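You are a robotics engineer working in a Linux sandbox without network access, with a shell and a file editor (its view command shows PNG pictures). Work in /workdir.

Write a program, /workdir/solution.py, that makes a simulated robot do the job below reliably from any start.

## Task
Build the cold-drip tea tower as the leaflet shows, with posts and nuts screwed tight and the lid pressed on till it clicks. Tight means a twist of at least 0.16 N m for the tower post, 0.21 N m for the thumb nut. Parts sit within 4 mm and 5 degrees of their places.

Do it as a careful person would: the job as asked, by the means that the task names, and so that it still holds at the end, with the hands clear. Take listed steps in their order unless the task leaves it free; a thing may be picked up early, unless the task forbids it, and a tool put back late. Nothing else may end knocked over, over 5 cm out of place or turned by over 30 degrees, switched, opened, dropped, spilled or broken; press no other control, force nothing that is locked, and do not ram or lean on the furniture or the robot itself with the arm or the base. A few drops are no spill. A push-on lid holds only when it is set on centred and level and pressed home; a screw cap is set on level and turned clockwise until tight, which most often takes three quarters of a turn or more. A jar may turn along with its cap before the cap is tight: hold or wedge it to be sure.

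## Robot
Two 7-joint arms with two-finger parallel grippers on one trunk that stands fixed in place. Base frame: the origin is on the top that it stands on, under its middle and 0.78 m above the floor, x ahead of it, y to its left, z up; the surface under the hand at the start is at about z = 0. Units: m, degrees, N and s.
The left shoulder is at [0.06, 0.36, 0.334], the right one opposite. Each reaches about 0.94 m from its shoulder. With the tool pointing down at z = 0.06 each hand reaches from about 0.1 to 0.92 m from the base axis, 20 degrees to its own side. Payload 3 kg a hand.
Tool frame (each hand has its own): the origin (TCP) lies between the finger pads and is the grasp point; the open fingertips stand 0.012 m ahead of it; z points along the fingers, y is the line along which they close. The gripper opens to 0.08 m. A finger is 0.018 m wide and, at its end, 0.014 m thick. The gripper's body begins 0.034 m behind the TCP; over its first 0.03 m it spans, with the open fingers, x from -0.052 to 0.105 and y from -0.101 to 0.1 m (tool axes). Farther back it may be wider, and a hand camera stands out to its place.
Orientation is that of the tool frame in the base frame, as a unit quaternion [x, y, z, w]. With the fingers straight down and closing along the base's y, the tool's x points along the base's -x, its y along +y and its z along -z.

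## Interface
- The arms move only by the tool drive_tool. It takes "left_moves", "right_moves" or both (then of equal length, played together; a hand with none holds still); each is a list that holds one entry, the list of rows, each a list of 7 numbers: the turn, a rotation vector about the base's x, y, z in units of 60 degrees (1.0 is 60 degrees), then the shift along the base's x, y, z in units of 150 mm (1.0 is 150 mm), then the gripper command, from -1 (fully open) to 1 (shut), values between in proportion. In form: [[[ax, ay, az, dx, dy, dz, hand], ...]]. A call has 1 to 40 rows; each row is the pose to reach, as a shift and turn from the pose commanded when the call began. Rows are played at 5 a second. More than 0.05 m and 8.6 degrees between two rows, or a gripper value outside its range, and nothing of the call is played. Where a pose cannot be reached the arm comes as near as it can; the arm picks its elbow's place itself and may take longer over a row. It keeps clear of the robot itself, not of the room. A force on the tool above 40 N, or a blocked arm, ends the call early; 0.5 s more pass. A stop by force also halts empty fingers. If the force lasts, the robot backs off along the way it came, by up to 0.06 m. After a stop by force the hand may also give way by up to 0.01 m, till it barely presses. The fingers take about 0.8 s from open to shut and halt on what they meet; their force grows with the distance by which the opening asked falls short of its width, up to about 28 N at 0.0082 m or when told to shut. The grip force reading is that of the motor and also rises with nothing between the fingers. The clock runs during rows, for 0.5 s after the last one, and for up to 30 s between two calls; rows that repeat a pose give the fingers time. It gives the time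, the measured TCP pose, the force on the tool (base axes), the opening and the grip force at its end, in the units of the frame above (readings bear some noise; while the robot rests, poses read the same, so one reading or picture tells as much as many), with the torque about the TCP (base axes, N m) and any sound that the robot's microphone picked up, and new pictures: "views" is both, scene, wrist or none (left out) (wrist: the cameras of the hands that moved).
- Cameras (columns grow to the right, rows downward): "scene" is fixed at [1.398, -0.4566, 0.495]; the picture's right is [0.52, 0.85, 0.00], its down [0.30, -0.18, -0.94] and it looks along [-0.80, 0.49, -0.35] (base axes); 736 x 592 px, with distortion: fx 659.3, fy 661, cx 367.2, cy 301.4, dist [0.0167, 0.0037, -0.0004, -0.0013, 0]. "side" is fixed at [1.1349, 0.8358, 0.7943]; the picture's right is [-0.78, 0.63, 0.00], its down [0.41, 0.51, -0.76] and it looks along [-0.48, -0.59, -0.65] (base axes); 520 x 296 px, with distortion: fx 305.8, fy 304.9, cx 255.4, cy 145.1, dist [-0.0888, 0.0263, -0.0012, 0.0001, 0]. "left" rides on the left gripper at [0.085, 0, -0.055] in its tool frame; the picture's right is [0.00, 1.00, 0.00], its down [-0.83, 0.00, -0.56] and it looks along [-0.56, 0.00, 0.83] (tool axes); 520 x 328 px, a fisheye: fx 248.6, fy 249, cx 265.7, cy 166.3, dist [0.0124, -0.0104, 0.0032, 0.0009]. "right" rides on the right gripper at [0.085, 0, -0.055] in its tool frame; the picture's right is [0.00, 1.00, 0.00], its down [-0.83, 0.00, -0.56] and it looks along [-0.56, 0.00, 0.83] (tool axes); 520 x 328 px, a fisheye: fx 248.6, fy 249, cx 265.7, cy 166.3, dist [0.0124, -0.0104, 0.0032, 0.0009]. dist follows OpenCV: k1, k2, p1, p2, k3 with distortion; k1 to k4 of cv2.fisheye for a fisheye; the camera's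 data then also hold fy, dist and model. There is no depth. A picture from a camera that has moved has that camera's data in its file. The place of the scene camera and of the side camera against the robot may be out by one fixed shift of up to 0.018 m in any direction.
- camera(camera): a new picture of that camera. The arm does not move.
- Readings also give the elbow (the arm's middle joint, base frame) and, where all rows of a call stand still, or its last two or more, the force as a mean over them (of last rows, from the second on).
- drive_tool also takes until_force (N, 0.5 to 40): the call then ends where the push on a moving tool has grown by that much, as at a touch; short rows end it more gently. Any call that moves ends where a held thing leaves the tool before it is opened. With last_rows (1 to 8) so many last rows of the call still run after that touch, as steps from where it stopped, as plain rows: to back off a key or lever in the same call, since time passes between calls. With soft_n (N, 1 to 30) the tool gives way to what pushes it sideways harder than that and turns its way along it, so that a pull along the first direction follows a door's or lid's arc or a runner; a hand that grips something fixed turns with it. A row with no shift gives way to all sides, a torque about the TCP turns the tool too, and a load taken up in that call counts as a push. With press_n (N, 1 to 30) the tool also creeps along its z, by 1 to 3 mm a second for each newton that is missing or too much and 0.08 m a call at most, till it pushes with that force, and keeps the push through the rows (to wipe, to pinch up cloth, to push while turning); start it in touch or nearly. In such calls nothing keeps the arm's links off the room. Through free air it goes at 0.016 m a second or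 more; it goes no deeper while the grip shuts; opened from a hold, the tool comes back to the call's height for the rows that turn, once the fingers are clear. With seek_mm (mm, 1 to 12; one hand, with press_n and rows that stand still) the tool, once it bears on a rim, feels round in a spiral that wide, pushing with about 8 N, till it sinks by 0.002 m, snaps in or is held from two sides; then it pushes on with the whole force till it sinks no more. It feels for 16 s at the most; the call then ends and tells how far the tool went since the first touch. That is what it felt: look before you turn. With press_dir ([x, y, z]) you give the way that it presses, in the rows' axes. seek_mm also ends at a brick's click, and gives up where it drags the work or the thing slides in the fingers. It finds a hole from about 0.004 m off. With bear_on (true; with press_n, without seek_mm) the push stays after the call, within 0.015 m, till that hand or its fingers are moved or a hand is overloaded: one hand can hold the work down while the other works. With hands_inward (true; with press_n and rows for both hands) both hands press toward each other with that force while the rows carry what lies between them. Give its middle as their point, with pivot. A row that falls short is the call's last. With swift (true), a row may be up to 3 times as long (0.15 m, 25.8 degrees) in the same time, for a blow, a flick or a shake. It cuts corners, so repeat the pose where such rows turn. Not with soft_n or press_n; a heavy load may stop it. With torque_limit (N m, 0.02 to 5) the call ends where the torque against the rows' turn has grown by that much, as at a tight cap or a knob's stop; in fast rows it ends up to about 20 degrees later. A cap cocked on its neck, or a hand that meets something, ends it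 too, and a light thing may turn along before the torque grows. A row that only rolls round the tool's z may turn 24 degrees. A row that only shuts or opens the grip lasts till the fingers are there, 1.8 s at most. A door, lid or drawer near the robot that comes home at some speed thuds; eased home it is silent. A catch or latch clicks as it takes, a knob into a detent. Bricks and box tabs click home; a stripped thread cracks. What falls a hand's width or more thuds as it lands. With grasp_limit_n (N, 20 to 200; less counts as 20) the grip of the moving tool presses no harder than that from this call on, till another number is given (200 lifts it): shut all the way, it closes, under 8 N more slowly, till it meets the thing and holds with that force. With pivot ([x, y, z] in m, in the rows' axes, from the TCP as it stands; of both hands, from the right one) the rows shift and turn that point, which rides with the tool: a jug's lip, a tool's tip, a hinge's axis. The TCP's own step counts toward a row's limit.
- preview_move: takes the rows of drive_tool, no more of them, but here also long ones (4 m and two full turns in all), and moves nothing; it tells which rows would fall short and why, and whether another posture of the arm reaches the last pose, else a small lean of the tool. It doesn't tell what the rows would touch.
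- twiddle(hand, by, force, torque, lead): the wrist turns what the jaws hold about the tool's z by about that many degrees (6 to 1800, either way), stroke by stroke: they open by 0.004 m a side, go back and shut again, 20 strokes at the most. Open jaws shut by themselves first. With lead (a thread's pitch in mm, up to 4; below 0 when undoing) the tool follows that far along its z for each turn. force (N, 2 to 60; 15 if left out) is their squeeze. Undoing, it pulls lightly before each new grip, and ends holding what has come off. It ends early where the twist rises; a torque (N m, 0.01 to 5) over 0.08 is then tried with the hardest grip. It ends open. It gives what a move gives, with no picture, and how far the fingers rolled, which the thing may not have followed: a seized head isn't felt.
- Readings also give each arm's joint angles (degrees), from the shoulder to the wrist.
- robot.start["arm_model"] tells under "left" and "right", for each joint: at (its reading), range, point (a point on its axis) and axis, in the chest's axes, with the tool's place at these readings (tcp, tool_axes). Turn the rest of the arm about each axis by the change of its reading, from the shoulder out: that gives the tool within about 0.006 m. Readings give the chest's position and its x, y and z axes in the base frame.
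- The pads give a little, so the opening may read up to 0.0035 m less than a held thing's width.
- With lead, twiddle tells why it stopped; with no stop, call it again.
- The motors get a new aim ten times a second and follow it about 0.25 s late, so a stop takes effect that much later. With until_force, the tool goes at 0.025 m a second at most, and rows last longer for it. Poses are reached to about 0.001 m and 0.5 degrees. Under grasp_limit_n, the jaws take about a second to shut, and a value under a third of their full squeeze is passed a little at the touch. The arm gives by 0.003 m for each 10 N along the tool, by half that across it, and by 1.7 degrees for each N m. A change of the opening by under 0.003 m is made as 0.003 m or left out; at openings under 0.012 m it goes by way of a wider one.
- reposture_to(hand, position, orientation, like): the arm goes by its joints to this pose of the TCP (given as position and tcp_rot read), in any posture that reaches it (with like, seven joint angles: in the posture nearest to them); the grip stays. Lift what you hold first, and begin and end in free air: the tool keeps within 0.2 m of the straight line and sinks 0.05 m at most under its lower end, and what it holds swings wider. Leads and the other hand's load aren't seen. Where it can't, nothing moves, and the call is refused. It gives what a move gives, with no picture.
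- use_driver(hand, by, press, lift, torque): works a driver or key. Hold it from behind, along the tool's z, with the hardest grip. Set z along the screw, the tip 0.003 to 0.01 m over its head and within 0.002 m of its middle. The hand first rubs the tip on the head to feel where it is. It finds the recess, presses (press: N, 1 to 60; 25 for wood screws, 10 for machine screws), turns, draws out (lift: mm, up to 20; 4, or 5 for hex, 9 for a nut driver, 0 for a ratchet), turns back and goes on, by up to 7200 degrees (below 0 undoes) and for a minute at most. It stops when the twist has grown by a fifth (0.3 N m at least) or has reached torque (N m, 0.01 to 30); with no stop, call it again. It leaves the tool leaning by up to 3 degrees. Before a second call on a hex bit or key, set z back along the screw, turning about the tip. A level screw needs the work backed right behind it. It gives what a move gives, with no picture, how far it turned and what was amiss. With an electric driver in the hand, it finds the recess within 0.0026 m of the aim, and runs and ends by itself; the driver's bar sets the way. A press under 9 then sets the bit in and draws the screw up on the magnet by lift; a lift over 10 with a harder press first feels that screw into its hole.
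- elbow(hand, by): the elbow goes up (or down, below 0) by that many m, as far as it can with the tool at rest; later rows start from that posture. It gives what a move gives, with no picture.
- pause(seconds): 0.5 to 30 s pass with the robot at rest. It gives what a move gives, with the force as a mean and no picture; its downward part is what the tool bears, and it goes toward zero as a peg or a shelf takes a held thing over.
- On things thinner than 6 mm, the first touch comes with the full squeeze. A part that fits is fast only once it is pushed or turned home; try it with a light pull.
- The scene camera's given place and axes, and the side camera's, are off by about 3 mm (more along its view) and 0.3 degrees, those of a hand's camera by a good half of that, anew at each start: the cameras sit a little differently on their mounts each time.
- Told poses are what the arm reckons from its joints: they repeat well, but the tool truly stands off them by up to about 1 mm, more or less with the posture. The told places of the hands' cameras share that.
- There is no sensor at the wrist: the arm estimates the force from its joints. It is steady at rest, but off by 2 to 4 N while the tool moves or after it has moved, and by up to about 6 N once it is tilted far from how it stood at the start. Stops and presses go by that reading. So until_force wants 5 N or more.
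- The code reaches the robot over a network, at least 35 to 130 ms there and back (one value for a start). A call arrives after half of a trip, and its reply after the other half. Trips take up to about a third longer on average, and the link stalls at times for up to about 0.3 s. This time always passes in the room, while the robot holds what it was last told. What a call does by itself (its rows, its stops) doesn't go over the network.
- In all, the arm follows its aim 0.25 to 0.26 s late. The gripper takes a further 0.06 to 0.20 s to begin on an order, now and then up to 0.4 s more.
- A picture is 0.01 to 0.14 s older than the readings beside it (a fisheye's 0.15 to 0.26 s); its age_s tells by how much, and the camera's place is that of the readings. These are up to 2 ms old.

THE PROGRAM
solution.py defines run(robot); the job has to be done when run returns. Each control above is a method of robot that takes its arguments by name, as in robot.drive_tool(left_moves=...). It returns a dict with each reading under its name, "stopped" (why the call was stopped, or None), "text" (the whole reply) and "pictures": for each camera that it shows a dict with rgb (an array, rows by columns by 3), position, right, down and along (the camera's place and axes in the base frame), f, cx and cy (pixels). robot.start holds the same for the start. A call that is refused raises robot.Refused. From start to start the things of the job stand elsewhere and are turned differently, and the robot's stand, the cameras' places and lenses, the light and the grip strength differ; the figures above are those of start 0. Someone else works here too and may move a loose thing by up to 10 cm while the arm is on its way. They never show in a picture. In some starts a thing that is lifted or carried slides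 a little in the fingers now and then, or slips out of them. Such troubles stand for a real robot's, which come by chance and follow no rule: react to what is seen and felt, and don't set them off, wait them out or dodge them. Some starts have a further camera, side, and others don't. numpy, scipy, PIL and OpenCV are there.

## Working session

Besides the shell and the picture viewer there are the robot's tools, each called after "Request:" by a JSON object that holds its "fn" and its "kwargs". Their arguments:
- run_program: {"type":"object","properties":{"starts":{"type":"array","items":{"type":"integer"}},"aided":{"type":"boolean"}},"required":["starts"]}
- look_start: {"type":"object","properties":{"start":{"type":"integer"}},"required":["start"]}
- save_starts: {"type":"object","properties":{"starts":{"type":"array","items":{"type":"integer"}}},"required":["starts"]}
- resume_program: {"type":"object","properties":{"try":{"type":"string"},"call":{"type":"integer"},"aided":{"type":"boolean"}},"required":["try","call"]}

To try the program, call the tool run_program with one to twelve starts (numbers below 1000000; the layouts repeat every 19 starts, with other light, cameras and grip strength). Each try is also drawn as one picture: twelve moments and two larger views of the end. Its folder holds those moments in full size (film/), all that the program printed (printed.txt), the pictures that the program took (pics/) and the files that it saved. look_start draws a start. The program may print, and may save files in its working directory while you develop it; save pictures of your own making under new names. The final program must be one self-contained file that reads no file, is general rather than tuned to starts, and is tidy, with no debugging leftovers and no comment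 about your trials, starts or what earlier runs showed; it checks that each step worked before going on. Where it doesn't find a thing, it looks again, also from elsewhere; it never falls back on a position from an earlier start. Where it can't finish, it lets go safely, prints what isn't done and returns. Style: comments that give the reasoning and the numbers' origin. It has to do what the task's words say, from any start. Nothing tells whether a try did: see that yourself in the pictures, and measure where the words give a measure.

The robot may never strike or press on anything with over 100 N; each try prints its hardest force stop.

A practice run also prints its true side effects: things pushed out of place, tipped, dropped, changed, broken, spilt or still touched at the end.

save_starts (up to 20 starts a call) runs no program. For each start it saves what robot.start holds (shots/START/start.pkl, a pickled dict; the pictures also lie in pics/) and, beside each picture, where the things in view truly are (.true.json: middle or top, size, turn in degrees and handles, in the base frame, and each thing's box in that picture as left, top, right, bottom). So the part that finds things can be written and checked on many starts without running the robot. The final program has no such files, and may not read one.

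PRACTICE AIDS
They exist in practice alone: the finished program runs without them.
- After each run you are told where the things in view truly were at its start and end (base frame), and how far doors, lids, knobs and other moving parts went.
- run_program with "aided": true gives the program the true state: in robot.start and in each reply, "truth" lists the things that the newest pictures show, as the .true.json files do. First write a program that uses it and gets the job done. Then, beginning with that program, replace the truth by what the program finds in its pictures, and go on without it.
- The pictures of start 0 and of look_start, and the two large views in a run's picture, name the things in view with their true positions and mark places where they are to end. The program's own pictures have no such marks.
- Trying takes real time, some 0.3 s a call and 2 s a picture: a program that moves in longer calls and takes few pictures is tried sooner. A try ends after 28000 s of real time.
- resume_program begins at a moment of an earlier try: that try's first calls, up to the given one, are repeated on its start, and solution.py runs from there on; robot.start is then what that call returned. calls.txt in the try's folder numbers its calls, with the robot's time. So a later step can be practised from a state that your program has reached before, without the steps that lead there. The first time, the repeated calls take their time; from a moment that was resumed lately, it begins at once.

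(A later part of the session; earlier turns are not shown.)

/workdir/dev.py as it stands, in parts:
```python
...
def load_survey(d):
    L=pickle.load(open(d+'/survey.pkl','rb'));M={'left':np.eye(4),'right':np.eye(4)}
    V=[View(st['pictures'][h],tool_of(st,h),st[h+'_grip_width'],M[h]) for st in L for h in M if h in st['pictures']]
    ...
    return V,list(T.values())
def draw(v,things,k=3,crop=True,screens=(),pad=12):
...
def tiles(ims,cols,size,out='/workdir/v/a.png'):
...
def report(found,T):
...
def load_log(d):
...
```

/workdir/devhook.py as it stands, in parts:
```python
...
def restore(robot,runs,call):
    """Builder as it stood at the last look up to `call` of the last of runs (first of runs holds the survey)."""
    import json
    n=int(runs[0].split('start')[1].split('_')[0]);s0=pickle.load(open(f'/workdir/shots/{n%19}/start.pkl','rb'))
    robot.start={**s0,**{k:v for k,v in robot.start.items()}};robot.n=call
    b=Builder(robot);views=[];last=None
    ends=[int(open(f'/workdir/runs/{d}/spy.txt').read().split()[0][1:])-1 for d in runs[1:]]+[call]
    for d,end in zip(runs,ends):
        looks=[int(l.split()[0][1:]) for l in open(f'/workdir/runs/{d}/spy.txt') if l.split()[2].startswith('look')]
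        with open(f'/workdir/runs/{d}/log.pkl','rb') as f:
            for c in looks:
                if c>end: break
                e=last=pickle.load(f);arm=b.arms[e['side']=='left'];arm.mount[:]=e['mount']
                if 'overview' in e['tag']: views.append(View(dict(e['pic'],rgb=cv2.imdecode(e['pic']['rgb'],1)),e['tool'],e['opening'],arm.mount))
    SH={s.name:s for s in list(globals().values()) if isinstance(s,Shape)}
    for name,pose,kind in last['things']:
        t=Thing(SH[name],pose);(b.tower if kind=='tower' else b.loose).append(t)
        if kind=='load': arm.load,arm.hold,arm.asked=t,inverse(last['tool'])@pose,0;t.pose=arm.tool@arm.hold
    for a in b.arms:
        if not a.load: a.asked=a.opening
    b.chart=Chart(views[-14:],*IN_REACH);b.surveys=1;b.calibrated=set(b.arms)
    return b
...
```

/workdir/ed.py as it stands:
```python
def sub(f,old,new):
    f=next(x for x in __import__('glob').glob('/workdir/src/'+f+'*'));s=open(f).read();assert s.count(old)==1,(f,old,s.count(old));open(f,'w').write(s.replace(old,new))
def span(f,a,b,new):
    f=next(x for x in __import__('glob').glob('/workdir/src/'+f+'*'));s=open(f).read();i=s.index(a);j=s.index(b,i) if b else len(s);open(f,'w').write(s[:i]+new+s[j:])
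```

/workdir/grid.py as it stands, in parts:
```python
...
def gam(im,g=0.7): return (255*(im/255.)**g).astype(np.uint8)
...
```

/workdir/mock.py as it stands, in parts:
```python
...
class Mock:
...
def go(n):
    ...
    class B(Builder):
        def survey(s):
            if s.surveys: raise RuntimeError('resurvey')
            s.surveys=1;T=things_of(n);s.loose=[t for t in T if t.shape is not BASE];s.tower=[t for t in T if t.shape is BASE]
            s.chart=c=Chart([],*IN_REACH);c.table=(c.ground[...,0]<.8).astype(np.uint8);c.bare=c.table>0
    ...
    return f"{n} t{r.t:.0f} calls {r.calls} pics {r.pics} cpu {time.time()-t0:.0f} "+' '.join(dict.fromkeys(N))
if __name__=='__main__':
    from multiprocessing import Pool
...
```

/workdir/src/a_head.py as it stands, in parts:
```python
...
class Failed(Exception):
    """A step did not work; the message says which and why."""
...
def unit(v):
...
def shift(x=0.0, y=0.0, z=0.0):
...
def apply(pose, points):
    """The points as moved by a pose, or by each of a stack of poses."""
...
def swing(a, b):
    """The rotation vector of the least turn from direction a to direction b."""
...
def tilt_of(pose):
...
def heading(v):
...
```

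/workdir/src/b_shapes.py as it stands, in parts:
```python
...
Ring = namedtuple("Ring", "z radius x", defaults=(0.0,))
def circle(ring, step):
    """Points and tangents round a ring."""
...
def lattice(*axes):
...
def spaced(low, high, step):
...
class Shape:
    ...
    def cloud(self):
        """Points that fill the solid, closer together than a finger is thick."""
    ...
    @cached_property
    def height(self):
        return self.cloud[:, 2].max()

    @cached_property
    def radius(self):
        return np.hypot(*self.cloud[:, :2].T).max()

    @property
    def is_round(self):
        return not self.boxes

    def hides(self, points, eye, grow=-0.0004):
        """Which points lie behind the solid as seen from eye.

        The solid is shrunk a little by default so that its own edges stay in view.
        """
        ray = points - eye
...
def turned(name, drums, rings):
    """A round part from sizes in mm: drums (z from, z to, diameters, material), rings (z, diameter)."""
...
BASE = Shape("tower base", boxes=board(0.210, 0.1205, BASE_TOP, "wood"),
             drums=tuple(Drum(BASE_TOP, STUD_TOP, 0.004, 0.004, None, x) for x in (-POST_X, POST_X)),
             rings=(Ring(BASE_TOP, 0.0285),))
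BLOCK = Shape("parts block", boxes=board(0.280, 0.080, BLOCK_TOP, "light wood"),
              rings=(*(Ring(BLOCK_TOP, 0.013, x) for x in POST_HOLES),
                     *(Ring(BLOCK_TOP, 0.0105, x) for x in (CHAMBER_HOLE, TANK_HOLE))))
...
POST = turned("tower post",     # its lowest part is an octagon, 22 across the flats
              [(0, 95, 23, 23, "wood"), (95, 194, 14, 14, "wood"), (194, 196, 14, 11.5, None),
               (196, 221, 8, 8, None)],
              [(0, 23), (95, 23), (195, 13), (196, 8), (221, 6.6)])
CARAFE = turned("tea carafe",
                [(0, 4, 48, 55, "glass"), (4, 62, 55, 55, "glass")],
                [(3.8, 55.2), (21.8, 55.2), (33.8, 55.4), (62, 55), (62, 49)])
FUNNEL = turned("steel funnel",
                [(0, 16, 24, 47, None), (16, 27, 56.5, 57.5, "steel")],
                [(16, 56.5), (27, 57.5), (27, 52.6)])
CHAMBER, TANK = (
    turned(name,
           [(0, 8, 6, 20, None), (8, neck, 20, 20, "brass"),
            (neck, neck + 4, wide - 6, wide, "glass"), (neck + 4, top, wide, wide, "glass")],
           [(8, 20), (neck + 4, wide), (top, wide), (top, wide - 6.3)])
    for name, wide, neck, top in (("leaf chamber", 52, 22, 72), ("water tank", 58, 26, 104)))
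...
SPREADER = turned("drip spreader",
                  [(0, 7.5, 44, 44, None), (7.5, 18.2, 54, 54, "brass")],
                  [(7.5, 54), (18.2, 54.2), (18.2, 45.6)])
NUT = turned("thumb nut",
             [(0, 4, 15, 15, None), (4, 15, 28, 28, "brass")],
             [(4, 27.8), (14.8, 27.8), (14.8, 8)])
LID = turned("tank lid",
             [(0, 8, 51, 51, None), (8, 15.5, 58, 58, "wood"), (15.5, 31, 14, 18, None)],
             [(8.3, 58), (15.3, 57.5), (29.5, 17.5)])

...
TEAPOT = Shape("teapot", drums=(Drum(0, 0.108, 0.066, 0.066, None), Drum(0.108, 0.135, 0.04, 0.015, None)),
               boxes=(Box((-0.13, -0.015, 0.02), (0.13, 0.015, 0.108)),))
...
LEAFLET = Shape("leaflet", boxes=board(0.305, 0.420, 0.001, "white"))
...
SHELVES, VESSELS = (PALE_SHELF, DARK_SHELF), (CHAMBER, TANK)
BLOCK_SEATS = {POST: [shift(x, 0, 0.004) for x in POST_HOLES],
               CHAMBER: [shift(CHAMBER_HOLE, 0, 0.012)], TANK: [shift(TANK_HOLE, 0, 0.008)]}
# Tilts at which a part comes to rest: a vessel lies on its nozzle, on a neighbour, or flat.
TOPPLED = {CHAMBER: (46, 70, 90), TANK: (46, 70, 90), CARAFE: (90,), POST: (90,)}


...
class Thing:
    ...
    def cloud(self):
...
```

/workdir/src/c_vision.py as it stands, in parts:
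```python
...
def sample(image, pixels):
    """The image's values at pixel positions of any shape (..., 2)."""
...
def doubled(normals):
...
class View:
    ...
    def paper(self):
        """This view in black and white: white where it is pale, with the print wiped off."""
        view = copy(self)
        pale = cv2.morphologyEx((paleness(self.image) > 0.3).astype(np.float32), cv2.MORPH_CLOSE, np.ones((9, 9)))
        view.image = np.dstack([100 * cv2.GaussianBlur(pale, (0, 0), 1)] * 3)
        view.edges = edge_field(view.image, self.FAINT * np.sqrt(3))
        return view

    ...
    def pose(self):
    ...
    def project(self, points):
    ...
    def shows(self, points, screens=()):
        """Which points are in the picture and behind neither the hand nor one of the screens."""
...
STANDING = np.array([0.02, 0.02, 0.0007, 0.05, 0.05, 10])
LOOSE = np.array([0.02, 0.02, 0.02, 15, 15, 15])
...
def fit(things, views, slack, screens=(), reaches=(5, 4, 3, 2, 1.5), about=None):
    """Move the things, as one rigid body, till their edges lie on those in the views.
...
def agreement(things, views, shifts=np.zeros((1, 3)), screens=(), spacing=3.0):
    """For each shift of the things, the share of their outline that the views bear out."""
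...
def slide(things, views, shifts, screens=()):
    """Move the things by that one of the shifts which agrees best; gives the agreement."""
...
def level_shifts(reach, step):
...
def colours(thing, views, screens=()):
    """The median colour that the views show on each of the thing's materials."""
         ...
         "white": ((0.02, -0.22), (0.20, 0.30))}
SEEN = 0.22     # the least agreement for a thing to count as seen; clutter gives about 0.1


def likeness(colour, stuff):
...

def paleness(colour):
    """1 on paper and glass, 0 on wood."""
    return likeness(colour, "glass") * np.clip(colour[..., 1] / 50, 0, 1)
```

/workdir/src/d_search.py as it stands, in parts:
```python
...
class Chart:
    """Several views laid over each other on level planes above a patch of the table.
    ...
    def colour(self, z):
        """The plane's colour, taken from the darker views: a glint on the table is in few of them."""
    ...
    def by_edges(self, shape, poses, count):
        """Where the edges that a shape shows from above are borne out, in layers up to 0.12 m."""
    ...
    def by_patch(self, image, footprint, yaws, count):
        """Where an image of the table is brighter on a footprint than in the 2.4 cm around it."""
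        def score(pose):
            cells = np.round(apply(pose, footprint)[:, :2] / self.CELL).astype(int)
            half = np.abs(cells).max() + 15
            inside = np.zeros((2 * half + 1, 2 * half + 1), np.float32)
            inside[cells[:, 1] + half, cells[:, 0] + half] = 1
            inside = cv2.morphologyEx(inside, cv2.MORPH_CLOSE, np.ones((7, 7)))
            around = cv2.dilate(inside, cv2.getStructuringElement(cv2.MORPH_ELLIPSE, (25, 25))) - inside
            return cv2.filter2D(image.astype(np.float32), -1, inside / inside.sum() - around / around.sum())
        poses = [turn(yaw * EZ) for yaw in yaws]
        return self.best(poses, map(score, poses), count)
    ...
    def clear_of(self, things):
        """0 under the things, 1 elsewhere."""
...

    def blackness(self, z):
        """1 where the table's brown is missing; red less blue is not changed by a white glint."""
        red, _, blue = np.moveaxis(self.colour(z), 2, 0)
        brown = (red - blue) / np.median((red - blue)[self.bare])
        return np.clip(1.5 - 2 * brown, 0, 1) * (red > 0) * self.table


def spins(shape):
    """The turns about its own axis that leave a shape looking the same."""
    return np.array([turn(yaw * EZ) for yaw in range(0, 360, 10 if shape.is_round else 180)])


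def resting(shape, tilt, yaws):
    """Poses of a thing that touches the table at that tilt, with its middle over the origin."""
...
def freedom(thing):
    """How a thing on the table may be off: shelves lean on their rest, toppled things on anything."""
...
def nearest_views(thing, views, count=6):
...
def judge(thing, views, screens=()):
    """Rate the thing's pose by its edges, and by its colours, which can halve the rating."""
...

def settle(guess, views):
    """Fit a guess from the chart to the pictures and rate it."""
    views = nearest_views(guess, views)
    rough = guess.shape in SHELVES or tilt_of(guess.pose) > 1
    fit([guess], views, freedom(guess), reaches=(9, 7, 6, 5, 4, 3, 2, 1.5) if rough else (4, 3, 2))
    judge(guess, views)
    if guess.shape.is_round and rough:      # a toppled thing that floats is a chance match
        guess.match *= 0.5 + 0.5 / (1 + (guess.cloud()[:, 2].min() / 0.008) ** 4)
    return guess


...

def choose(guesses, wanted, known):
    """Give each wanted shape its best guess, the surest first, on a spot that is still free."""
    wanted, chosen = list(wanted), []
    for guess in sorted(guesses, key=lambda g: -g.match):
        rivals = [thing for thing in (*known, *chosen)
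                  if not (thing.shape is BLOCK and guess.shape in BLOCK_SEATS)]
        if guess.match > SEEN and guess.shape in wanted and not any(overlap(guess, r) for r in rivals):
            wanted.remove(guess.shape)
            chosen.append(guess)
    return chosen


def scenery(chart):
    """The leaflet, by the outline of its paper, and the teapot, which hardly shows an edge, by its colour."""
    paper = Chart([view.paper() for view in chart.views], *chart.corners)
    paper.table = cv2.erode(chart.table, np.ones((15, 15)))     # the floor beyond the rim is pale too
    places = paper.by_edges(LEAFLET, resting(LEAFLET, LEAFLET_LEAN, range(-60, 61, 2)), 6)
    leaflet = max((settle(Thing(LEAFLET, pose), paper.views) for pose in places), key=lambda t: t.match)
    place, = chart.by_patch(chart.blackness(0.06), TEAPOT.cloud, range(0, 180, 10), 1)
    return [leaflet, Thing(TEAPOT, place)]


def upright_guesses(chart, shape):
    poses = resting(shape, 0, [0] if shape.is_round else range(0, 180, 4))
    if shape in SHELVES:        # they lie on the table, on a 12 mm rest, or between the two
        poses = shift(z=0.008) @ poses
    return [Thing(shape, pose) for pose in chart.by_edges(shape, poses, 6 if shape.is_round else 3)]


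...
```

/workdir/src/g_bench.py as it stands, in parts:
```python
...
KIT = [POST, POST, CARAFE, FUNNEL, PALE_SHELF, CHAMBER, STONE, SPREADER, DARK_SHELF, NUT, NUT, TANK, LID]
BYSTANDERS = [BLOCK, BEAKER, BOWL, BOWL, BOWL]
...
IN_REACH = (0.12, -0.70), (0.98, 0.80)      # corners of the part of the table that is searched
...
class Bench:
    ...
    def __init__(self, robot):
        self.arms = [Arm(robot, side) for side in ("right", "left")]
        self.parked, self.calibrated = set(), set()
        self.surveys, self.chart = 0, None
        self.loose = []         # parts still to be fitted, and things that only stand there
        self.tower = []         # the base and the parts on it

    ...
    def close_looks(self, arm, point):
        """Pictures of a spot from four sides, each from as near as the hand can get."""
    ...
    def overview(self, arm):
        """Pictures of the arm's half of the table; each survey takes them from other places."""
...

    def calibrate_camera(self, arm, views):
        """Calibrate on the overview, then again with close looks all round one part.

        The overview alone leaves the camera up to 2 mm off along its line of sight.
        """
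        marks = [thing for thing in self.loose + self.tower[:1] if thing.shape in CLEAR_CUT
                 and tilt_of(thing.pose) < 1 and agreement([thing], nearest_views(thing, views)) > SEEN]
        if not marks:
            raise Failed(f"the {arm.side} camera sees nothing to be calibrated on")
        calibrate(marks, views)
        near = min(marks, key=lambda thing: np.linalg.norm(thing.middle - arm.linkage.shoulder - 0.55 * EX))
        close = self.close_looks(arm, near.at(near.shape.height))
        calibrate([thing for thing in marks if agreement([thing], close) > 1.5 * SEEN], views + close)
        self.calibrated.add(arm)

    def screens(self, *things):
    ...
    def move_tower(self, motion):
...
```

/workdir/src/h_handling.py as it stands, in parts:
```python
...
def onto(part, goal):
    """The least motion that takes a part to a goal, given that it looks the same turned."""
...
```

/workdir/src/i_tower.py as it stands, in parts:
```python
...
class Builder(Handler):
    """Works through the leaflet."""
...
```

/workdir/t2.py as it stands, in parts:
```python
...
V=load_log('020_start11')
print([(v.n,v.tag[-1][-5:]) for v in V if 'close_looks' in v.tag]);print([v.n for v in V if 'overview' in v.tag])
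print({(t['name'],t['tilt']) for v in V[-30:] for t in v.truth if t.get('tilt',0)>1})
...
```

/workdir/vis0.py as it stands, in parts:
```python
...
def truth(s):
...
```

```bash
cd /workdir && cat >> dev.py <<'E'
def surveys(d):
    V=[v for v in load_log(d) if 'overview' in v.tag];out=[[]]
    for v in V:
        if out[-1] and (v.n>out[-1][-1].n+1 or (v.side=='right' and out[-1][-1].side=='left')): out.append([])
        out[-1].append(v)
    return out
E
cat > t3.py <<'E'
from dev import *
from vis0 import truth
print([(n,np.round(t['centre'][:2],2).tolist(),t['yaw']) for n in range(19) for t in truth(n) if t['name']=='teapot lid'])
ims=[]
for d in('015_start11','015_start0','015_start15','014_start8'):
    O=surveys(d)[0];c=Chart(O,*IN_REACH);tp=scenery(c)[1];print(d,tp.pose[:2,3],heading(tp.pose[:3,0]))
    ims.append(np.hstack([gam(c.colour(.06).clip(0,255))[200:650,:160,::-1],np.dstack([c.blackness(.06)[200:650,:160]*255]*3).astype(np.uint8)]))
cv2.imwrite('v/a.png',np.hstack(ims))
E
python t3.py
```

```text
[(0, [0.3, 0.33], 150.0), (2, [0.35, 0.28], 150.0), (3, [0.4, 0.18], 150.0), (4, [0.4, 0.18], 150.0), (5, [0.35, 0.23], 150.0), (6, [0.35, 0.33], 150.0), (8, [0.25, 0.18], 150.0), (12, [0.3, 0.18], 150.0), (13, [0.4, 0.28], 150.0), (14, [0.35, 0.28], 150.0)]
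015_start11 [ 0.126 -0.054] 40.0
015_start0 [0.292 0.334] 150.0
015_start15 [0.292 0.192] 150.0
014_start8 [ 0.592 -0.518] 59.99999999999999
```

View /workdir/v/a.png

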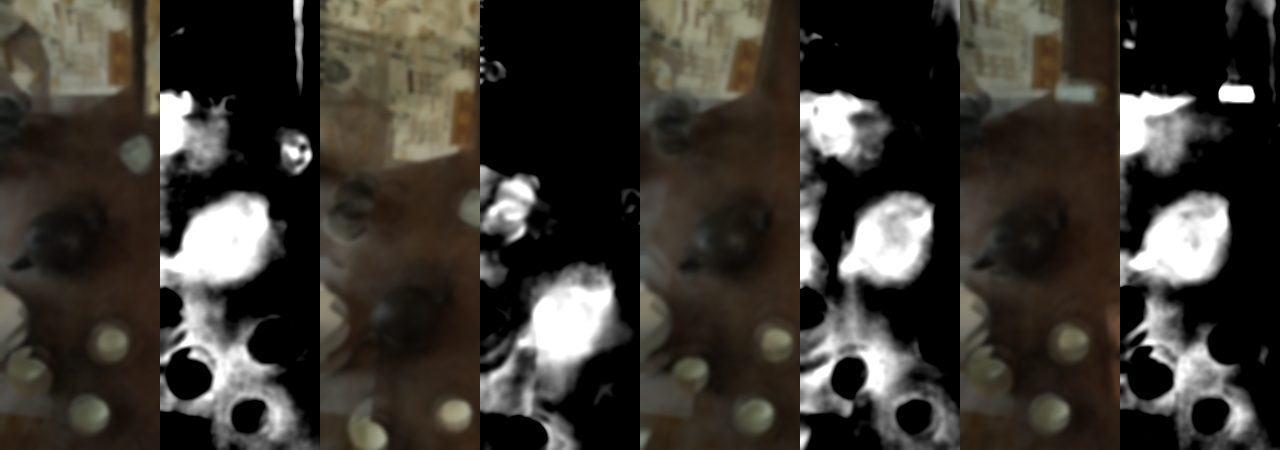

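```bash
cd /workdir && python - <<'E'
from ed import *
sub('d_','''            return cv2.filter2D(image.astype(np.float32), -1, inside / inside.sum() - around / around.sum())
''','''            return cv2.filter2D(image.astype(np.float32), -1, inside / inside.sum() - around / around.sum(),
                                borderType=cv2.BORDER_CONSTANT)
''')
span('d_','    def blackness(','def spins(','''    def blackness(self, z):
        """1 where it is as dark as the table but not brown; red less blue is not changed by a white glint."""
        red, green, blue = np.moveaxis(self.colour(z), 2, 0)
        brown, bright = (image / np.median(image[self.bare]) for image in (red - blue, green))
        return np.clip(1.5 - 2 * brown, 0, 1) * np.clip(2.3 - bright, 0, 1) * (red > 0) * self.table


''')
E
cat > t3.py <<'E'
from dev import *
from multiprocessing import Pool
cv2.setNumThreads(1)
def go(d):
    S=[load_survey('runs/'+d)[0]] if d<'004' else surveys(d)[:3]
    o=[]
    for O in S:
        c=Chart(O,*IN_REACH);B=c.blackness(.06);tp,=c.by_patch(B,TEAPOT.cloud,range(0,180,10),1);o.append('%.3f %.3f %d'%(*tp[:2,3],heading(tp[:3,0])))
    return d,o
for r in Pool(2).imap(go,[d[5:] for d in sorted(glob.glob('runs/003*')+glob.glob('runs/01[045]*'))]): print(*r)
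V=load_log('020_start11')
for sh,vs,zs in((FUNNEL,V[27:31],(0,16)),(SPREADER,V[31:35],(0,7.5)),(NUT,V[39:41],(0,4))):
    t=min((t for t in vs[0].truth if t['name']==sh.name),key=lambda t:np.linalg.norm(t['centre']-vs[0].eye));th=Thing(sh,shift(*t['centre'][:2])@resting(sh,180,[0])[0])
    fit([th],vs,STANDING,reaches=(2,2,1.5));print(sh.name,agreement([th],vs))
    for z in zs:
        sc={}
        for d in np.arange(5,54,.5):
            p,tg=circle(Ring(z/1e3,d/2e3),.001);p=apply(th.pose,p);tg=tg@th.pose[:3,:3].T;a=[]
            for v in vs:
                ok=v.shows(p,[th]);al=unit(v.project(p+1e-4*tg)-v.project(p));a+=list((sample(v.edges,v.project(p))*-doubled(al)).sum(1)[ok])
            sc[d]=np.mean(a) if a else 0
        print('  z',z,[(float(d),round(float(s),2)) for d,s in sc.items() if s>.3 and s>=max(sc.get(d-.5,0),sc.get(d+.5,0))])
E
python t3.py
```

```text
003_start19 ['0.296 0.324 150']
003_start20 ['0.278 0.170 110']
003_start23 ['0.394 0.186 150']
003_start27 ['0.260 0.198 140']
003_start31 ['0.292 0.186 150']
003_start32 ['0.390 0.288 150']
010_start2 ['0.346 0.282 150']
010_start6 ['0.346 0.334 150']
014_start12 ['0.302 0.182 150', '0.310 0.168 150', '0.304 0.180 150']
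014_start14 ['0.346 0.284 150', '0.344 0.286 150', '0.348 0.282 150']
014_start15 ['0.290 0.192 150', '0.308 0.168 150', '0.296 0.184 150']
014_start8 ['0.250 0.196 160', '0.260 0.156 140', '0.262 0.194 160']
015_start0 ['0.294 0.334 150', '0.288 0.342 150', '0.308 0.322 150']
015_start1 ['0.256 0.170 150', '0.256 0.168 150']
015_start11 ['0.248 0.196 160', '0.256 0.168 150']
015_start15 ['0.290 0.192 150', '0.304 0.164 140', '0.294 0.184 150']
steel funnel [0.4983]
  z 0 [(28.0, 0.64)]
  z 16 [(45.0, 0.48)]
drip spreader [0.7161]
  z 0 [(40.0, 0.76)]
  z 7.5 [(43.5, 0.63), (53.5, 0.91)]
thumb nut [0.5484]
  z 0 [(8.0, 0.87), (18.5, 0.54), (24.0, 0.57), (25.0, 0.57)]
  z 4 [(14.0, 0.65), (27.0, 0.85)]
```

```bash
cd /workdir && python - <<'E'
from ed import *
sub('b_','''[(0, 16, 24, 47, None), (16, 27, 56.5, 57.5, "steel")],
                [(16, 56.5),''','''[(0, 16, 28, 45, None), (16, 27, 56.5, 57.5, "steel")],
                [(0, 28), (16, 45), (16, 56.5),''')
sub('b_','[(7.5, 54), (18.2','[(0, 40), (7.5, 43.5), (7.5, 54), (18.2')
sub('b_','''[(0, 4, 15, 15, None), (4, 15, 28, 28, "brass")],
             [(4, 27.8)''','''[(0, 4, 14, 14, None), (4, 15, 28, 28, "brass")],
             [(0, 8), (4, 14), (4, 27.8)''')
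sub('b_','[(8.3, 58),','[(0, 47), (8.3, 58),')
sub('b_','''# Tilts at which a part comes to rest: a vessel lies on its nozzle, on a neighbour, or flat.
TOPPLED = {CHAMBER: (46, 70, 90), TANK: (46, 70, 90), CARAFE: (90,), POST: (90,)}
''','')
sub('c_','''    @property
    def pose(self):''','''    def blurred(self, point, width):
        """This view with its edges spread by that width at a point, so that rough guesses score too."""
        view = copy(self)
        view.edges = cv2.GaussianBlur(self.edges, (0, 0), width * self.focal[0] / np.linalg.norm(point - self.eye))
        return view

    @property
    def pose(self):''')
sub('c_','''clutter gives about 0.1
''','''clutter gives about 0.1
SURE = 0.44     # and for its pose to be trusted; a look-alike or a wrong way up stays below
''')
span('c_','def paleness(',None,'''def showing(colour, stuff):
    """1 where a material shows; the dark table has no tint to go by."""
    return likeness(colour, stuff) * np.clip(colour[..., 1] / 50, 0, 1)
''')
sub('c_','(paleness(self.image) > 0.3).astype(np.float32), cv2.MORPH_CLOSE, np.ones((9, 9)))','np.float32(showing(self.image, "glass") > 0.3), cv2.MORPH_CLOSE, np.ones((9, 9)))')
span('d_','def settle(','def choose(','''def settle(guess, views, slack=None, screens=()):
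    """Fit a guess to the pictures and rate it."""
    views, floor = nearest_views(guess, views), guess.cloud()[:, 2].min()
    slack = freedom(guess) if slack is None else slack
    fit([guess], views, slack, screens, (9, 7, 6, 5, 4, 3, 2, 1.5) if slack is LOOSE else (4, 3, 2))
    judge(guess, views, screens)
    if guess.shape.is_round:        # a fit that has left what the thing lies on is a chance match
        guess.match *= 0.5 + 0.5 / (1 + ((guess.cloud()[:, 2].min() - floor) / 0.01) ** 4)
    return guess


def overlap(a, b):
    """Whether two things claim the same place."""
    small, large = sorted((a.cloud(), b.cloud()), key=len)
    within = (small[:, 2] > large[:, 2].min()) & (small[:, 2] < large[:, 2].max())
    return (np.mean(cKDTree(large[:, :2]).query(small[:, :2])[0] < 0.006) > 0.5
            and within.any() and np.ptp(small[within, 2]) > 0.005)


def alike(a, b):
    """Whether two things are one and the same, as far as an overview can tell."""
    return (a.shape is b.shape and np.linalg.norm(a.middle - b.middle) < 0.01
            and np.linalg.norm(swing(a.pose[:3, 2], b.pose[:3, 2])) < 10)


''')
span('d_','def upright_guesses(',None,'''def chart_guesses(chart, shape):
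    """Where the chart shows a thing's edges as they are when it stands, or those of a lying post."""
    poses = resting(shape, 0, [0] if shape.is_round else range(0, 180, 4))
    if shape in SHELVES:        # they lie on the table, on a 12 mm rest, or on other things
        poses = np.concatenate([shift(z=z) @ poses for z in (0.008, 0.028)])
    places = chart.by_edges(shape, poses, 6 if shape.is_round else 3)
    if shape is POST:
        places += chart.by_edges(POST, resting(POST, 90, range(0, 360, 5)), 4)
    return [Thing(shape, pose) for pose in places]


def seated_guesses(chart, block):
    """The parts that may stand in the block. They and its empty holes tell which way round it stands."""
    ways = [[settle(Thing(BLOCK, pose), chart.views),
             *(settle(Thing(shape, pose @ seat), chart.views) for shape in BLOCK_SEATS for seat in BLOCK_SEATS[shape])]
            for pose in block.pose @ spins(BLOCK)]
    right_way, *parts = max(ways, key=lambda way: sum(max(thing.match - SEEN, 0) for thing in way))
    block.pose = right_way.pose
    return parts


def search(chart, wanted, known, before=()):
    """Find things of the wanted shapes: standing on the table, in the parts block, or as they were before."""
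    guesses = [guess for shape in dict.fromkeys(wanted) for guess in chart_guesses(chart, shape)]
    guesses += [copy(thing) for thing in before if thing.shape in wanted]
    guesses = [settle(guess, chart.views) for guess in guesses]
    for block in choose(guesses, [BLOCK], known):
        guesses += seated_guesses(chart, block)
    return choose(guesses, wanted, known)


def hiding_places(chart, shape, known):
    """Sets of spots on which a fallen part may lie: by unexplained patches of its colour, and on boards."""
    coloured = showing(chart.colour(min(shape.height / 2, 0.025)), [*shape.patches][-1])
    for place in chart.by_patch(coloured * chart.table * chart.clear_of(known), shape.cloud, [0], 6):
        yield place[:3, 3] + level_shifts(0.028, 0.004)
    for thing in known:
        if thing.shape in (BASE, BLOCK, *SHELVES):
            low, high, _ = thing.shape.boxes[0]
            yield apply(thing.pose, lattice(spaced(low[0], high[0], 0.004), spaced(low[1], high[1], 0.004), [high[2]]))


def tumbled_guesses(shape, views, spots, count, screens=()):
    """The poses that agree best, of a part that lies any way up on any of the spots."""
    middle = spots.mean(0)
    yaws = {tilt: np.linspace(0, 360, 2 + int(19 * np.sin(np.radians(tilt))))[1:]       # 18 degrees apart
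            for tilt in range(0, 181, 18)} if shape.is_round else {0: range(0, 180, 4)}
    tried = [Thing(shape, shift(*middle) @ pose) for tilt in yaws for pose in resting(shape, tilt, yaws[tilt])]
    rough = [view.blurred(middle, 0.0012) for view in nearest_views(tried[0], views, 4)]
    tried.sort(key=lambda thing: -slide([thing], rough, spots - middle, screens))
    return [settle(thing, views, LOOSE, screens) for thing in tried[:count]]
''')
span('g_','    def survey(','    def calibrate_camera(','''    def survey(self, places=()):
        """Look over the whole table; find the base and all that is not yet on it.

        places are further sets of spots on which a missing part may have come to lie.
        """
        views = {arm: self.overview(arm) for arm in self.arms}
        self.surveys += 1
        before, wanted = self.loose, KIT + BYSTANDERS
        for part in self.tower[1:]:
            wanted.remove(part.shape)
        if not self.calibrated:
            self.read_chart(sum(views.values(), []), wanted)
            for arm in self.arms:
                self.calibrate_camera(arm, views[arm])
            self.calibrated = True
        self.read_chart(sum(views.values(), []), wanted)
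        doubts = []
        for part in (thing for thing in self.loose if thing.shape in KIT):
            if part.match > SURE and (not before or any(alike(part, old) for old in before)):
                wanted.remove(part.shape)
            else:
                doubts.append(part)
        for shape in (shape for shape in wanted if shape in KIT):
            self.hunt(shape, doubts, places)

    def read_chart(self, views, wanted):
        self.chart = Chart(views, *IN_REACH)
        fixed = scenery(self.chart)
        for base in search(self.chart, [BASE], fixed):
            self.tower = self.tower or [base]
            self.move_tower(onto(self.tower[0], base.pose))
        if not self.tower:
            raise Failed("the tower's base is not to be seen")
        self.loose = fixed + search(self.chart, wanted, fixed + self.tower, self.loose)

    def hunt(self, shape, doubts, places):
        """Find a part that has toppled, fallen or been moved, by close looks at its likeliest places."""
        for guess in doubts:
            if guess.shape is shape and guess in self.loose:
                self.loose.remove(guess)
                if self.examine(guess):
                    return
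        known = [thing for thing in self.loose + self.tower if thing not in doubts]
        guesses = choose([guess for spots in hiding_places(self.chart, shape, known)
                          for guess in tumbled_guesses(shape, self.chart.views, spots, 4)], [shape] * 3, known)
        for spots in places:
            guesses += tumbled_guesses(shape, self.chart.views, spots, 1)
        any(self.examine(guess) for guess in sorted(guesses, key=lambda guess: -guess.match))

    def examine(self, guess):
        """Look closely at a guess, and note the part if it is there, whichever way up; gives whether it is."""
        arm = min(self.arms, key=lambda arm: np.linalg.norm(guess.middle - arm.linkage.shoulder))
        self.loose.append(guess)        # the hand has to keep clear of it
        views, screens = self.close_looks(arm, guess.middle), self.screens(guess)
        self.loose.remove(guess)
        if not views:
            return False
        spots = np.append(guess.middle[:2], guess.cloud()[:, 2].min()) + level_shifts(0.018, 0.002)
        best = max(settle(guess, views, LOOSE, screens), *tumbled_guesses(guess.shape, views, spots, 12, screens),
                   key=lambda thing: thing.match)
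        if best.match > SURE:
            self.loose.append(best)
        return best.match > SURE

''')
sub('g_','''        self.calibrated.add(arm)
''','')
sub('g_','self.parked, self.calibrated = set(), set()','self.parked, self.calibrated = set(), False')
E
sed -i 's/b.calibrated=set(b.arms)/b.calibrated=True/' devhook.py
cat > t4.py <<'E'
"""offline survey test with logged close looks"""
from dev import *
import mock,sys
cv2.setNumThreads(1)
def go(d,k=-1,tower=(),before=()):
    V=load_log(d);O=surveys(d)[k];T={(t['name'],tuple(np.round(t['centre'],2))):t for v in O for t in v.truth if 'tilt' in t}.values()
    b=Builder(mock.Mock(0));b.calibrated=True;b.loose=[t for t in O[0].things if t not in O[0].tower];b.tower=O[0].tower
    b.overview=lambda arm:[v for v in O if v.side==arm.side]
    def close(arm,p): return [v for v in V[O[-1].n+1:O[-1].n+30] if 'close_looks' in v.tag and np.linalg.norm(v.eye-p)<.27 and v.shows(p[None])[0]][:4]
    b.close_looks=close
    def ex(g):
        print('%.0fs'%(time.time()-t0),'guess',report([g],T),len(close(0,g.middle)),end=' -> ');ok=Builder.examine(b,g);print(report(b.loose[-1:],T) if ok else 'no %.2f'%g.match);return ok
    b.examine=ex;t0=time.time();b.survey()
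if __name__=='__main__': go(sys.argv[1],int(sys.argv[2]) if sys.argv[2:] else -1)
E
python t4.py 020_start11
```

```text
26s guess post 43 [-1,0,-1] 0 -> no 0.43
51s guess post 37 [-306,-212,-49 T124/0] 0 -> no 0.37
51s guess post 25 [-46,39,-53 T104/0] 2 -> no 0.03
52s guess post 23 [-318,-202,-19 T35/0] 0 -> no 0.23
70s guess cara 49 [-185,-797,7 T77/90] 0 -> no 0.49
70s guess cara 29 [220,-117,0 T25/90] 4 -> no 0.05
73s guess cara 27 [13,-434,45 T174/90] 2 -> no 0.27
75s guess funn 62 [-3,2,-2 T0/180] 4 -> funn 55 [-1,1,0 T179/180]
78s guess cham 42 [-1,0,0] 2 -> cham 63 [0,-1,0]
79s guess ston 26 [0,-5,4 T0/115] 1 -> no 0.17
93s guess ston 73 [-2,-1,-2 T121/115] 1 -> ston 46 [-3,-2,-1 T114/115]
93s guess spre 81 [-1,0,0 T0/180] 4 -> spre 50 [0,-1,-2 T7/180]
97s guess nut 82 [-1,0,-1 T0/180] 4 -> nut 68 [0,-1,0 T179/180]
98s guess nut 77 [-2,1,-1 T0/180] 2 -> nut 56 [1,2,-1 T19/180]
99s guess lid 27 [-1,-1,-2 T0/141] 4 -> lid 52 [0,-1,0 T139/141]
```

```bash
cd /workdir && python - <<'E'
from ed import *
span('d_','def tumbled_guesses(',None,'''def tumbled_guesses(shape, views, spots, count, screens=()):
    """The poses that agree best, each at another tilt, of a part that lies any way up on any of the spots."""
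    middle, best = spots.mean(0), []
    rough = [view.blurred(middle, 0.0012) for view in nearest_views(Thing(shape, shift(*middle)), views, 4)]
    for tilt in range(0, 181, 18) if shape.is_round else [0]:
        yaws = spaced(0, 360, 18 / (np.sin(np.radians(tilt)) + 0.01))[1:] if shape.is_round else range(0, 180, 4)
        tried = [Thing(shape, shift(*middle) @ pose) for pose in resting(shape, tilt, yaws)]
        for thing in tried:
            thing.match = slide([thing], rough, spots - middle, screens)
        best.append(ranked(tried)[0])
    return [settle(thing, views, LOOSE, screens) for thing in ranked(best)[:count]]
''')
sub('d_','''def choose(''','''def ranked(things):
    return sorted(things, key=lambda thing: -thing.match)


def choose(''')
sub('d_','sorted(guesses, key=lambda g: -g.match)','ranked(guesses)')
sub('d_','leaflet = max((settle(Thing(LEAFLET, pose), paper.views) for pose in places), key=lambda t: t.match)','leaflet = ranked(settle(Thing(LEAFLET, pose), paper.views) for pose in places)[0]')
sub('g_','sorted(guesses, key=lambda guess: -guess.match)','ranked(guesses)')
span('g_','        best = max(settle(guess','        if best.match > SURE','''        best = ranked([settle(guess, views, LOOSE, screens), *tumbled_guesses(guess.shape, views, spots, 11, screens)])[0]
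''')
sub('g_','known = [thing for thing in self.loose + self.tower if thing not in doubts]','known = self.tower + [thing for thing in self.loose if thing.match > SURE or thing.shape is LEAFLET]')
E
cat > t3.py <<'E'
from dev import *
O=surveys('020_start11')[-1];c=Chart(O,*IN_REACH);k=scenery(c);k+=search(c,[BASE]+KIT+BYSTANDERS,k);print([(t.name,t.middle[:2].round(2),round(t.match,2)) for t in k if t.match<.6])
k=[t for t in k if t.match>SURE and t.shape not in (NUT,FUNNEL) or t.shape is LEAFLET]
ims=[gam(c.colour(.02).clip(0,255))[...,::-1]]
for sh in(CARAFE,FUNNEL,LID,NUT):
    m=showing(c.colour(min(sh.height/2,.025)),[*sh.patches][-1])*c.table*c.clear_of(k);im=np.dstack([m*255]*3).astype(np.uint8)
    for i,p in enumerate(c.by_patch(m,sh.cloud,[0],6)): cv2.putText(im,str(i),tuple(((p[:2,3]-IN_REACH[0])/.002).astype(int).tolist()),0,.7,(0,0,255),2)
    ims.append(im)
cv2.imwrite('v/a.png',cv2.resize(np.hstack([i[:,:330] for i in ims]),None,fx=.7,fy=.7,interpolation=cv2.INTER_AREA))
E
python t3.py
```

```text
[('leaflet', array([ 0.3 , -0.33]), np.float64(0.31)), ('teapot', array([0.25, 0.16]), 0.0), ('tower post', array([ 0.45, -0.31]), np.float64(0.44)), ('tower post', array([ 0.45, -0.26]), np.float64(0.43)), ('leaf chamber', array([ 0.44, -0.19]), np.float64(0.42)), ('steel beaker', array([ 0.17, -0.04]), np.float64(0.27)), ('tank lid', array([0.67, 0.04]), np.float64(0.27)), ('filter stone', array([ 0.53, -0.08]), np.float64(0.26))]
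```

View /workdir/v/a.png

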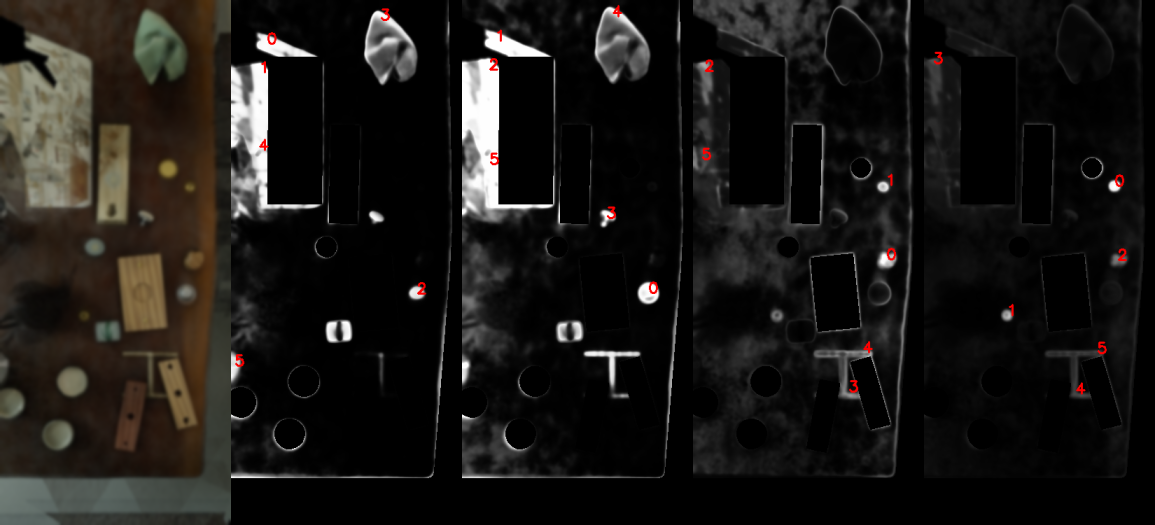

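```bash
cd /workdir && python - <<'E'
from ed import *
span('d_','    coloured = showing(','        yield place[:3, 3]','''    coloured = showing(chart.colour(min(shape.height / 2, 0.025)), [*shape.patches][-1])
    coloured = cv2.morphologyEx(coloured, cv2.MORPH_CLOSE, np.ones((11, 11)))       # over print and bands
    coloured = cv2.morphologyEx(coloured, cv2.MORPH_TOPHAT, np.ones((45, 45)))      # no part is 9 cm wide
    for place in chart.by_patch(coloured * chart.table * chart.clear_of(known), shape.cloud, [0], 8):
''')
sub('g_','''            if part.match > SURE and (not before or any(alike(part, old) for old in before)):''','''            as_before = not before or any(alike(part, old) for old in before)
            if as_before and part.match > SURE or stands_in_block(part):''')
sub('d_','''def ranked(''','''def stands_in_block(thing):
    """A post would hardly, and a vessel cannot, stand upright anywhere else."""
    return thing.shape in BLOCK_SEATS and tilt_of(thing.pose) < 5 and thing.pose[2, 3] > 0.002


def ranked(''')
E
python t4.py 020_start11
```

```text
51s guess cara 53 [-2,1,0 T89/90] 1 -> cara 51 [4,9,18 T147/90]
52s guess funn 62 [-3,2,-2 T0/180] 4 -> funn 55 [-1,1,0 T179/180]
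55s guess ston 26 [0,-5,4 T0/115] 1 -> no 0.17
72s guess ston 71 [-1,-1,-1 T121/115] 1 -> ston 46 [-3,-2,-1 T114/115]
72s guess spre 81 [-1,0,0 T0/180] 4 -> spre 50 [0,-1,-2 T7/180]
76s guess nut 82 [-1,0,-1 T0/180] 4 -> nut 67 [0,-1,0 T179/180]
78s guess nut 77 [-2,1,-1 T0/180] 2 -> nut 54 [-1,2,-4 T6/180]
79s guess lid 27 [-1,-1,-2 T0/141] 4 -> lid 52 [0,-1,0 T139/141]
```

```bash
cd /workdir && cat > t3.py <<'E'
from dev import *
V=load_log('020_start11')
for sh,vs in((FUNNEL,V[27:31]),(SPREADER,V[31:35]),(LID,V[35:39]),(NUT,V[39:41])):
    t=min((t for t in vs[0].truth if t['name']==sh.name),key=lambda t:np.linalg.norm(t['centre']-vs[0].eye))
    G=tumbled_guesses(sh,vs,np.array([*t['centre'][:2],0])+level_shifts(.018,.002),11)
    print(sh.name,[(int(tilt_of(g.pose)),round(float(g.match),2),round(float(agreement([g],vs)[0]),2),{k:c.round().tolist() for k,c in colours(g,vs).items()}) for g in ranked(G)[:4]])
E
python t3.py
```

```text
steel funnel [(179, 0.55, 0.55, {'steel': [22.0, 22.0, 18.0]}), (167, 0.39, 0.39, {'steel': [30.0, 27.0, 22.0]}), (15, 0.22, 0.23, {'steel': [35.0, 33.0, 26.0]}), (21, 0.2, 0.2, {'steel': [32.0, 30.0, 23.0]})]
drip spreader [(9, 0.48, 0.52, {'brass': [77.0, 57.0, 16.0]}), (167, 0.48, 0.5, {'brass': [42.0, 29.0, 9.0]}), (179, 0.45, 0.72, {'brass': [23.0, 13.0, 2.0]}), (9, 0.44, 0.44, {'brass': [80.0, 64.0, 20.0]})]
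tank lid [(140, 0.52, 0.55, {'wood': [67.0, 46.0, 18.0]}), (36, 0.35, 0.37, {'wood': [70.0, 48.0, 20.0]}), (22, 0.27, 0.3, {'wood': [60.0, 39.0, 16.0]}), (131, 0.26, 0.27, {'wood': [65.0, 46.0, 19.0]})]
thumb nut [(177, 0.56, 0.56, {'brass': [36.0, 30.0, 6.0]}), (6, 0.53, 0.54, {'brass': [41.0, 30.0, 7.0]}), (178, 0.52, 0.55, {'brass': [39.0, 27.0, 6.0]}), (31, 0.49, 0.49, {'brass': [48.0, 38.0, 12.0]})]
```

```bash
cd /workdir && python - <<'E'
from ed import *
sub('b_','(0, 7.5, 44, 44, None)','(0, 7.5, 44, 44, "brass")');sub('b_','(0, 8, 51, 51, None)','(0, 8, 51, 51, "wood")');sub('b_','(0, 16, 28, 45, None)','(0, 16, 28, 45, "steel")')
E
cat > t5.py <<'E'
from dev import *
V=load_log('020_start11');ims=[]
for n in(31,32,33,39,40):
    v=V[n];t=min((t for t in v.truth if t['name']==NUT.name),key=lambda t:np.linalg.norm(t['centre']-v.eye));th=Thing(NUT,shift(*t['centre'][:2])@resting(NUT,180,[0])[0])
    fit([th],[v],STANDING,reaches=(2,1.5));u=v.project(th.middle).astype(int);ims.append(cv2.resize(gam(v.image[u[1]-24:u[1]+24,u[0]-24:u[0]+24])[...,::-1],None,fx=5,fy=5,interpolation=cv2.INTER_CUBIC));ims.append(draw(v,[th],k=6,pad=6))
tiles(ims[::2]+ims[1::2],5,200)
E
python t5.py
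```

```text
(no output)
```

View /workdir/v/a.png

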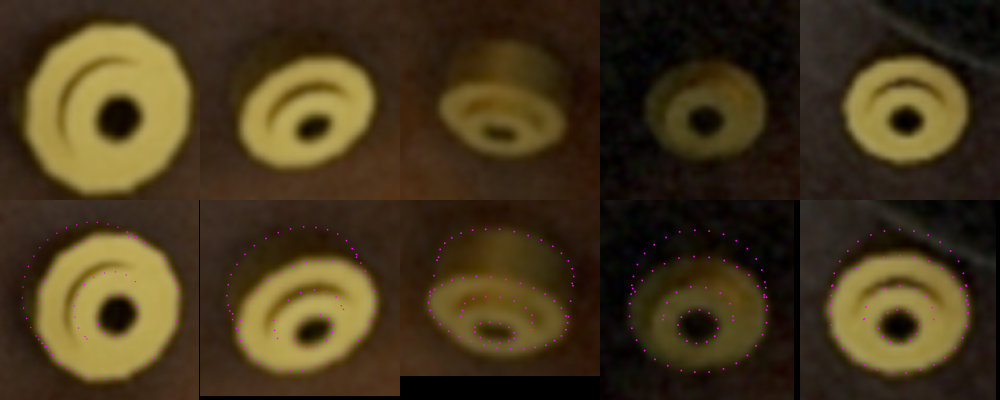

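```bash
cd /workdir && cat > t5.py <<'E'
from dev import *
V=load_log('020_start11');R=[]
for z,D,d in product((2,3,4),(26.5,27,27.5),(15,16,17,18)):
    sh=turned('n',[(0,z,d,d,None),(z,15,D,D,'brass')],[(0,8),(0,d),(z,D),(14.8,D),(14.8,8)]);s=[]
    for vs in(V[31:35],V[39:41]):
        t=min((t for t in vs[0].truth if t['name']==NUT.name),key=lambda t:np.linalg.norm(t['centre']-vs[0].eye));th=Thing(sh,shift(*t['centre'][:2])@resting(sh,180,[0])[0])
        fit([th],vs,STANDING,reaches=(3,2,1.5));s.append(agreement([th],vs)[0])
    R.append((round(sum(s)/2,3),z,D,d))
print(sorted(R)[-6:])
E
python t5.py
```

```text
[(np.float64(0.636), 3, 27, 17), (np.float64(0.636), 3, 27, 18), (np.float64(0.64), 4, 27.5, 17), (np.float64(0.642), 4, 27, 17), (np.float64(0.644), 4, 27.5, 18), (np.float64(0.645), 4, 27, 18)]
```

```bash
cd /workdir && cat > stats.py <<'E'
"""stats.py runprefix... : min/median match per stage and part"""
import re,sys,glob,numpy as np,collections
D=collections.defaultdict(list)
for p in sys.argv[1:]:
  for f in glob.glob(f'runs/{p}*/log.txt'):
    for l in open(f):
        m=re.match(r'  #\d+ v\d+ (\S+) (\S+ \S+) m([\d.-]+)',l)
        if m and 'FAIL' not in l: D[m[1],m[2]].append(float(m[3]))
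for st in sorted({k[0] for k in D}): print(st,'; '.join(f"{k[1].split()[-1][:5]} {min(v)*100:.0f}/{np.median(v)*100:.0f}" for k,v in sorted(D.items()) if k[0]==st))
E
python stats.py 015
```

```text
check_load block 78/79; base 58/72
hold shelf 48/68; sprea 42/62; stone 26/68; chamb 68/71; shelf 59/74; funne 55/67; lid 38/58; caraf 55/72; nut 47/62; post 40/62; tank 61/72
inspect shelf 75/78; sprea 77/78; stone 38/44; chamb 65/71; shelf 64/66; funne 68/75; caraf 66/70; nut 64/71; base 50/72; post 56/61; tank 75/78
pick shelf 73/84; sprea 66/81; stone 76/80; chamb 57/71; shelf 77/85; funne 71/78; lid 68/76; caraf 60/84; nut 71/76; post 52/60; tank 77/78
run_down base 63/72
```

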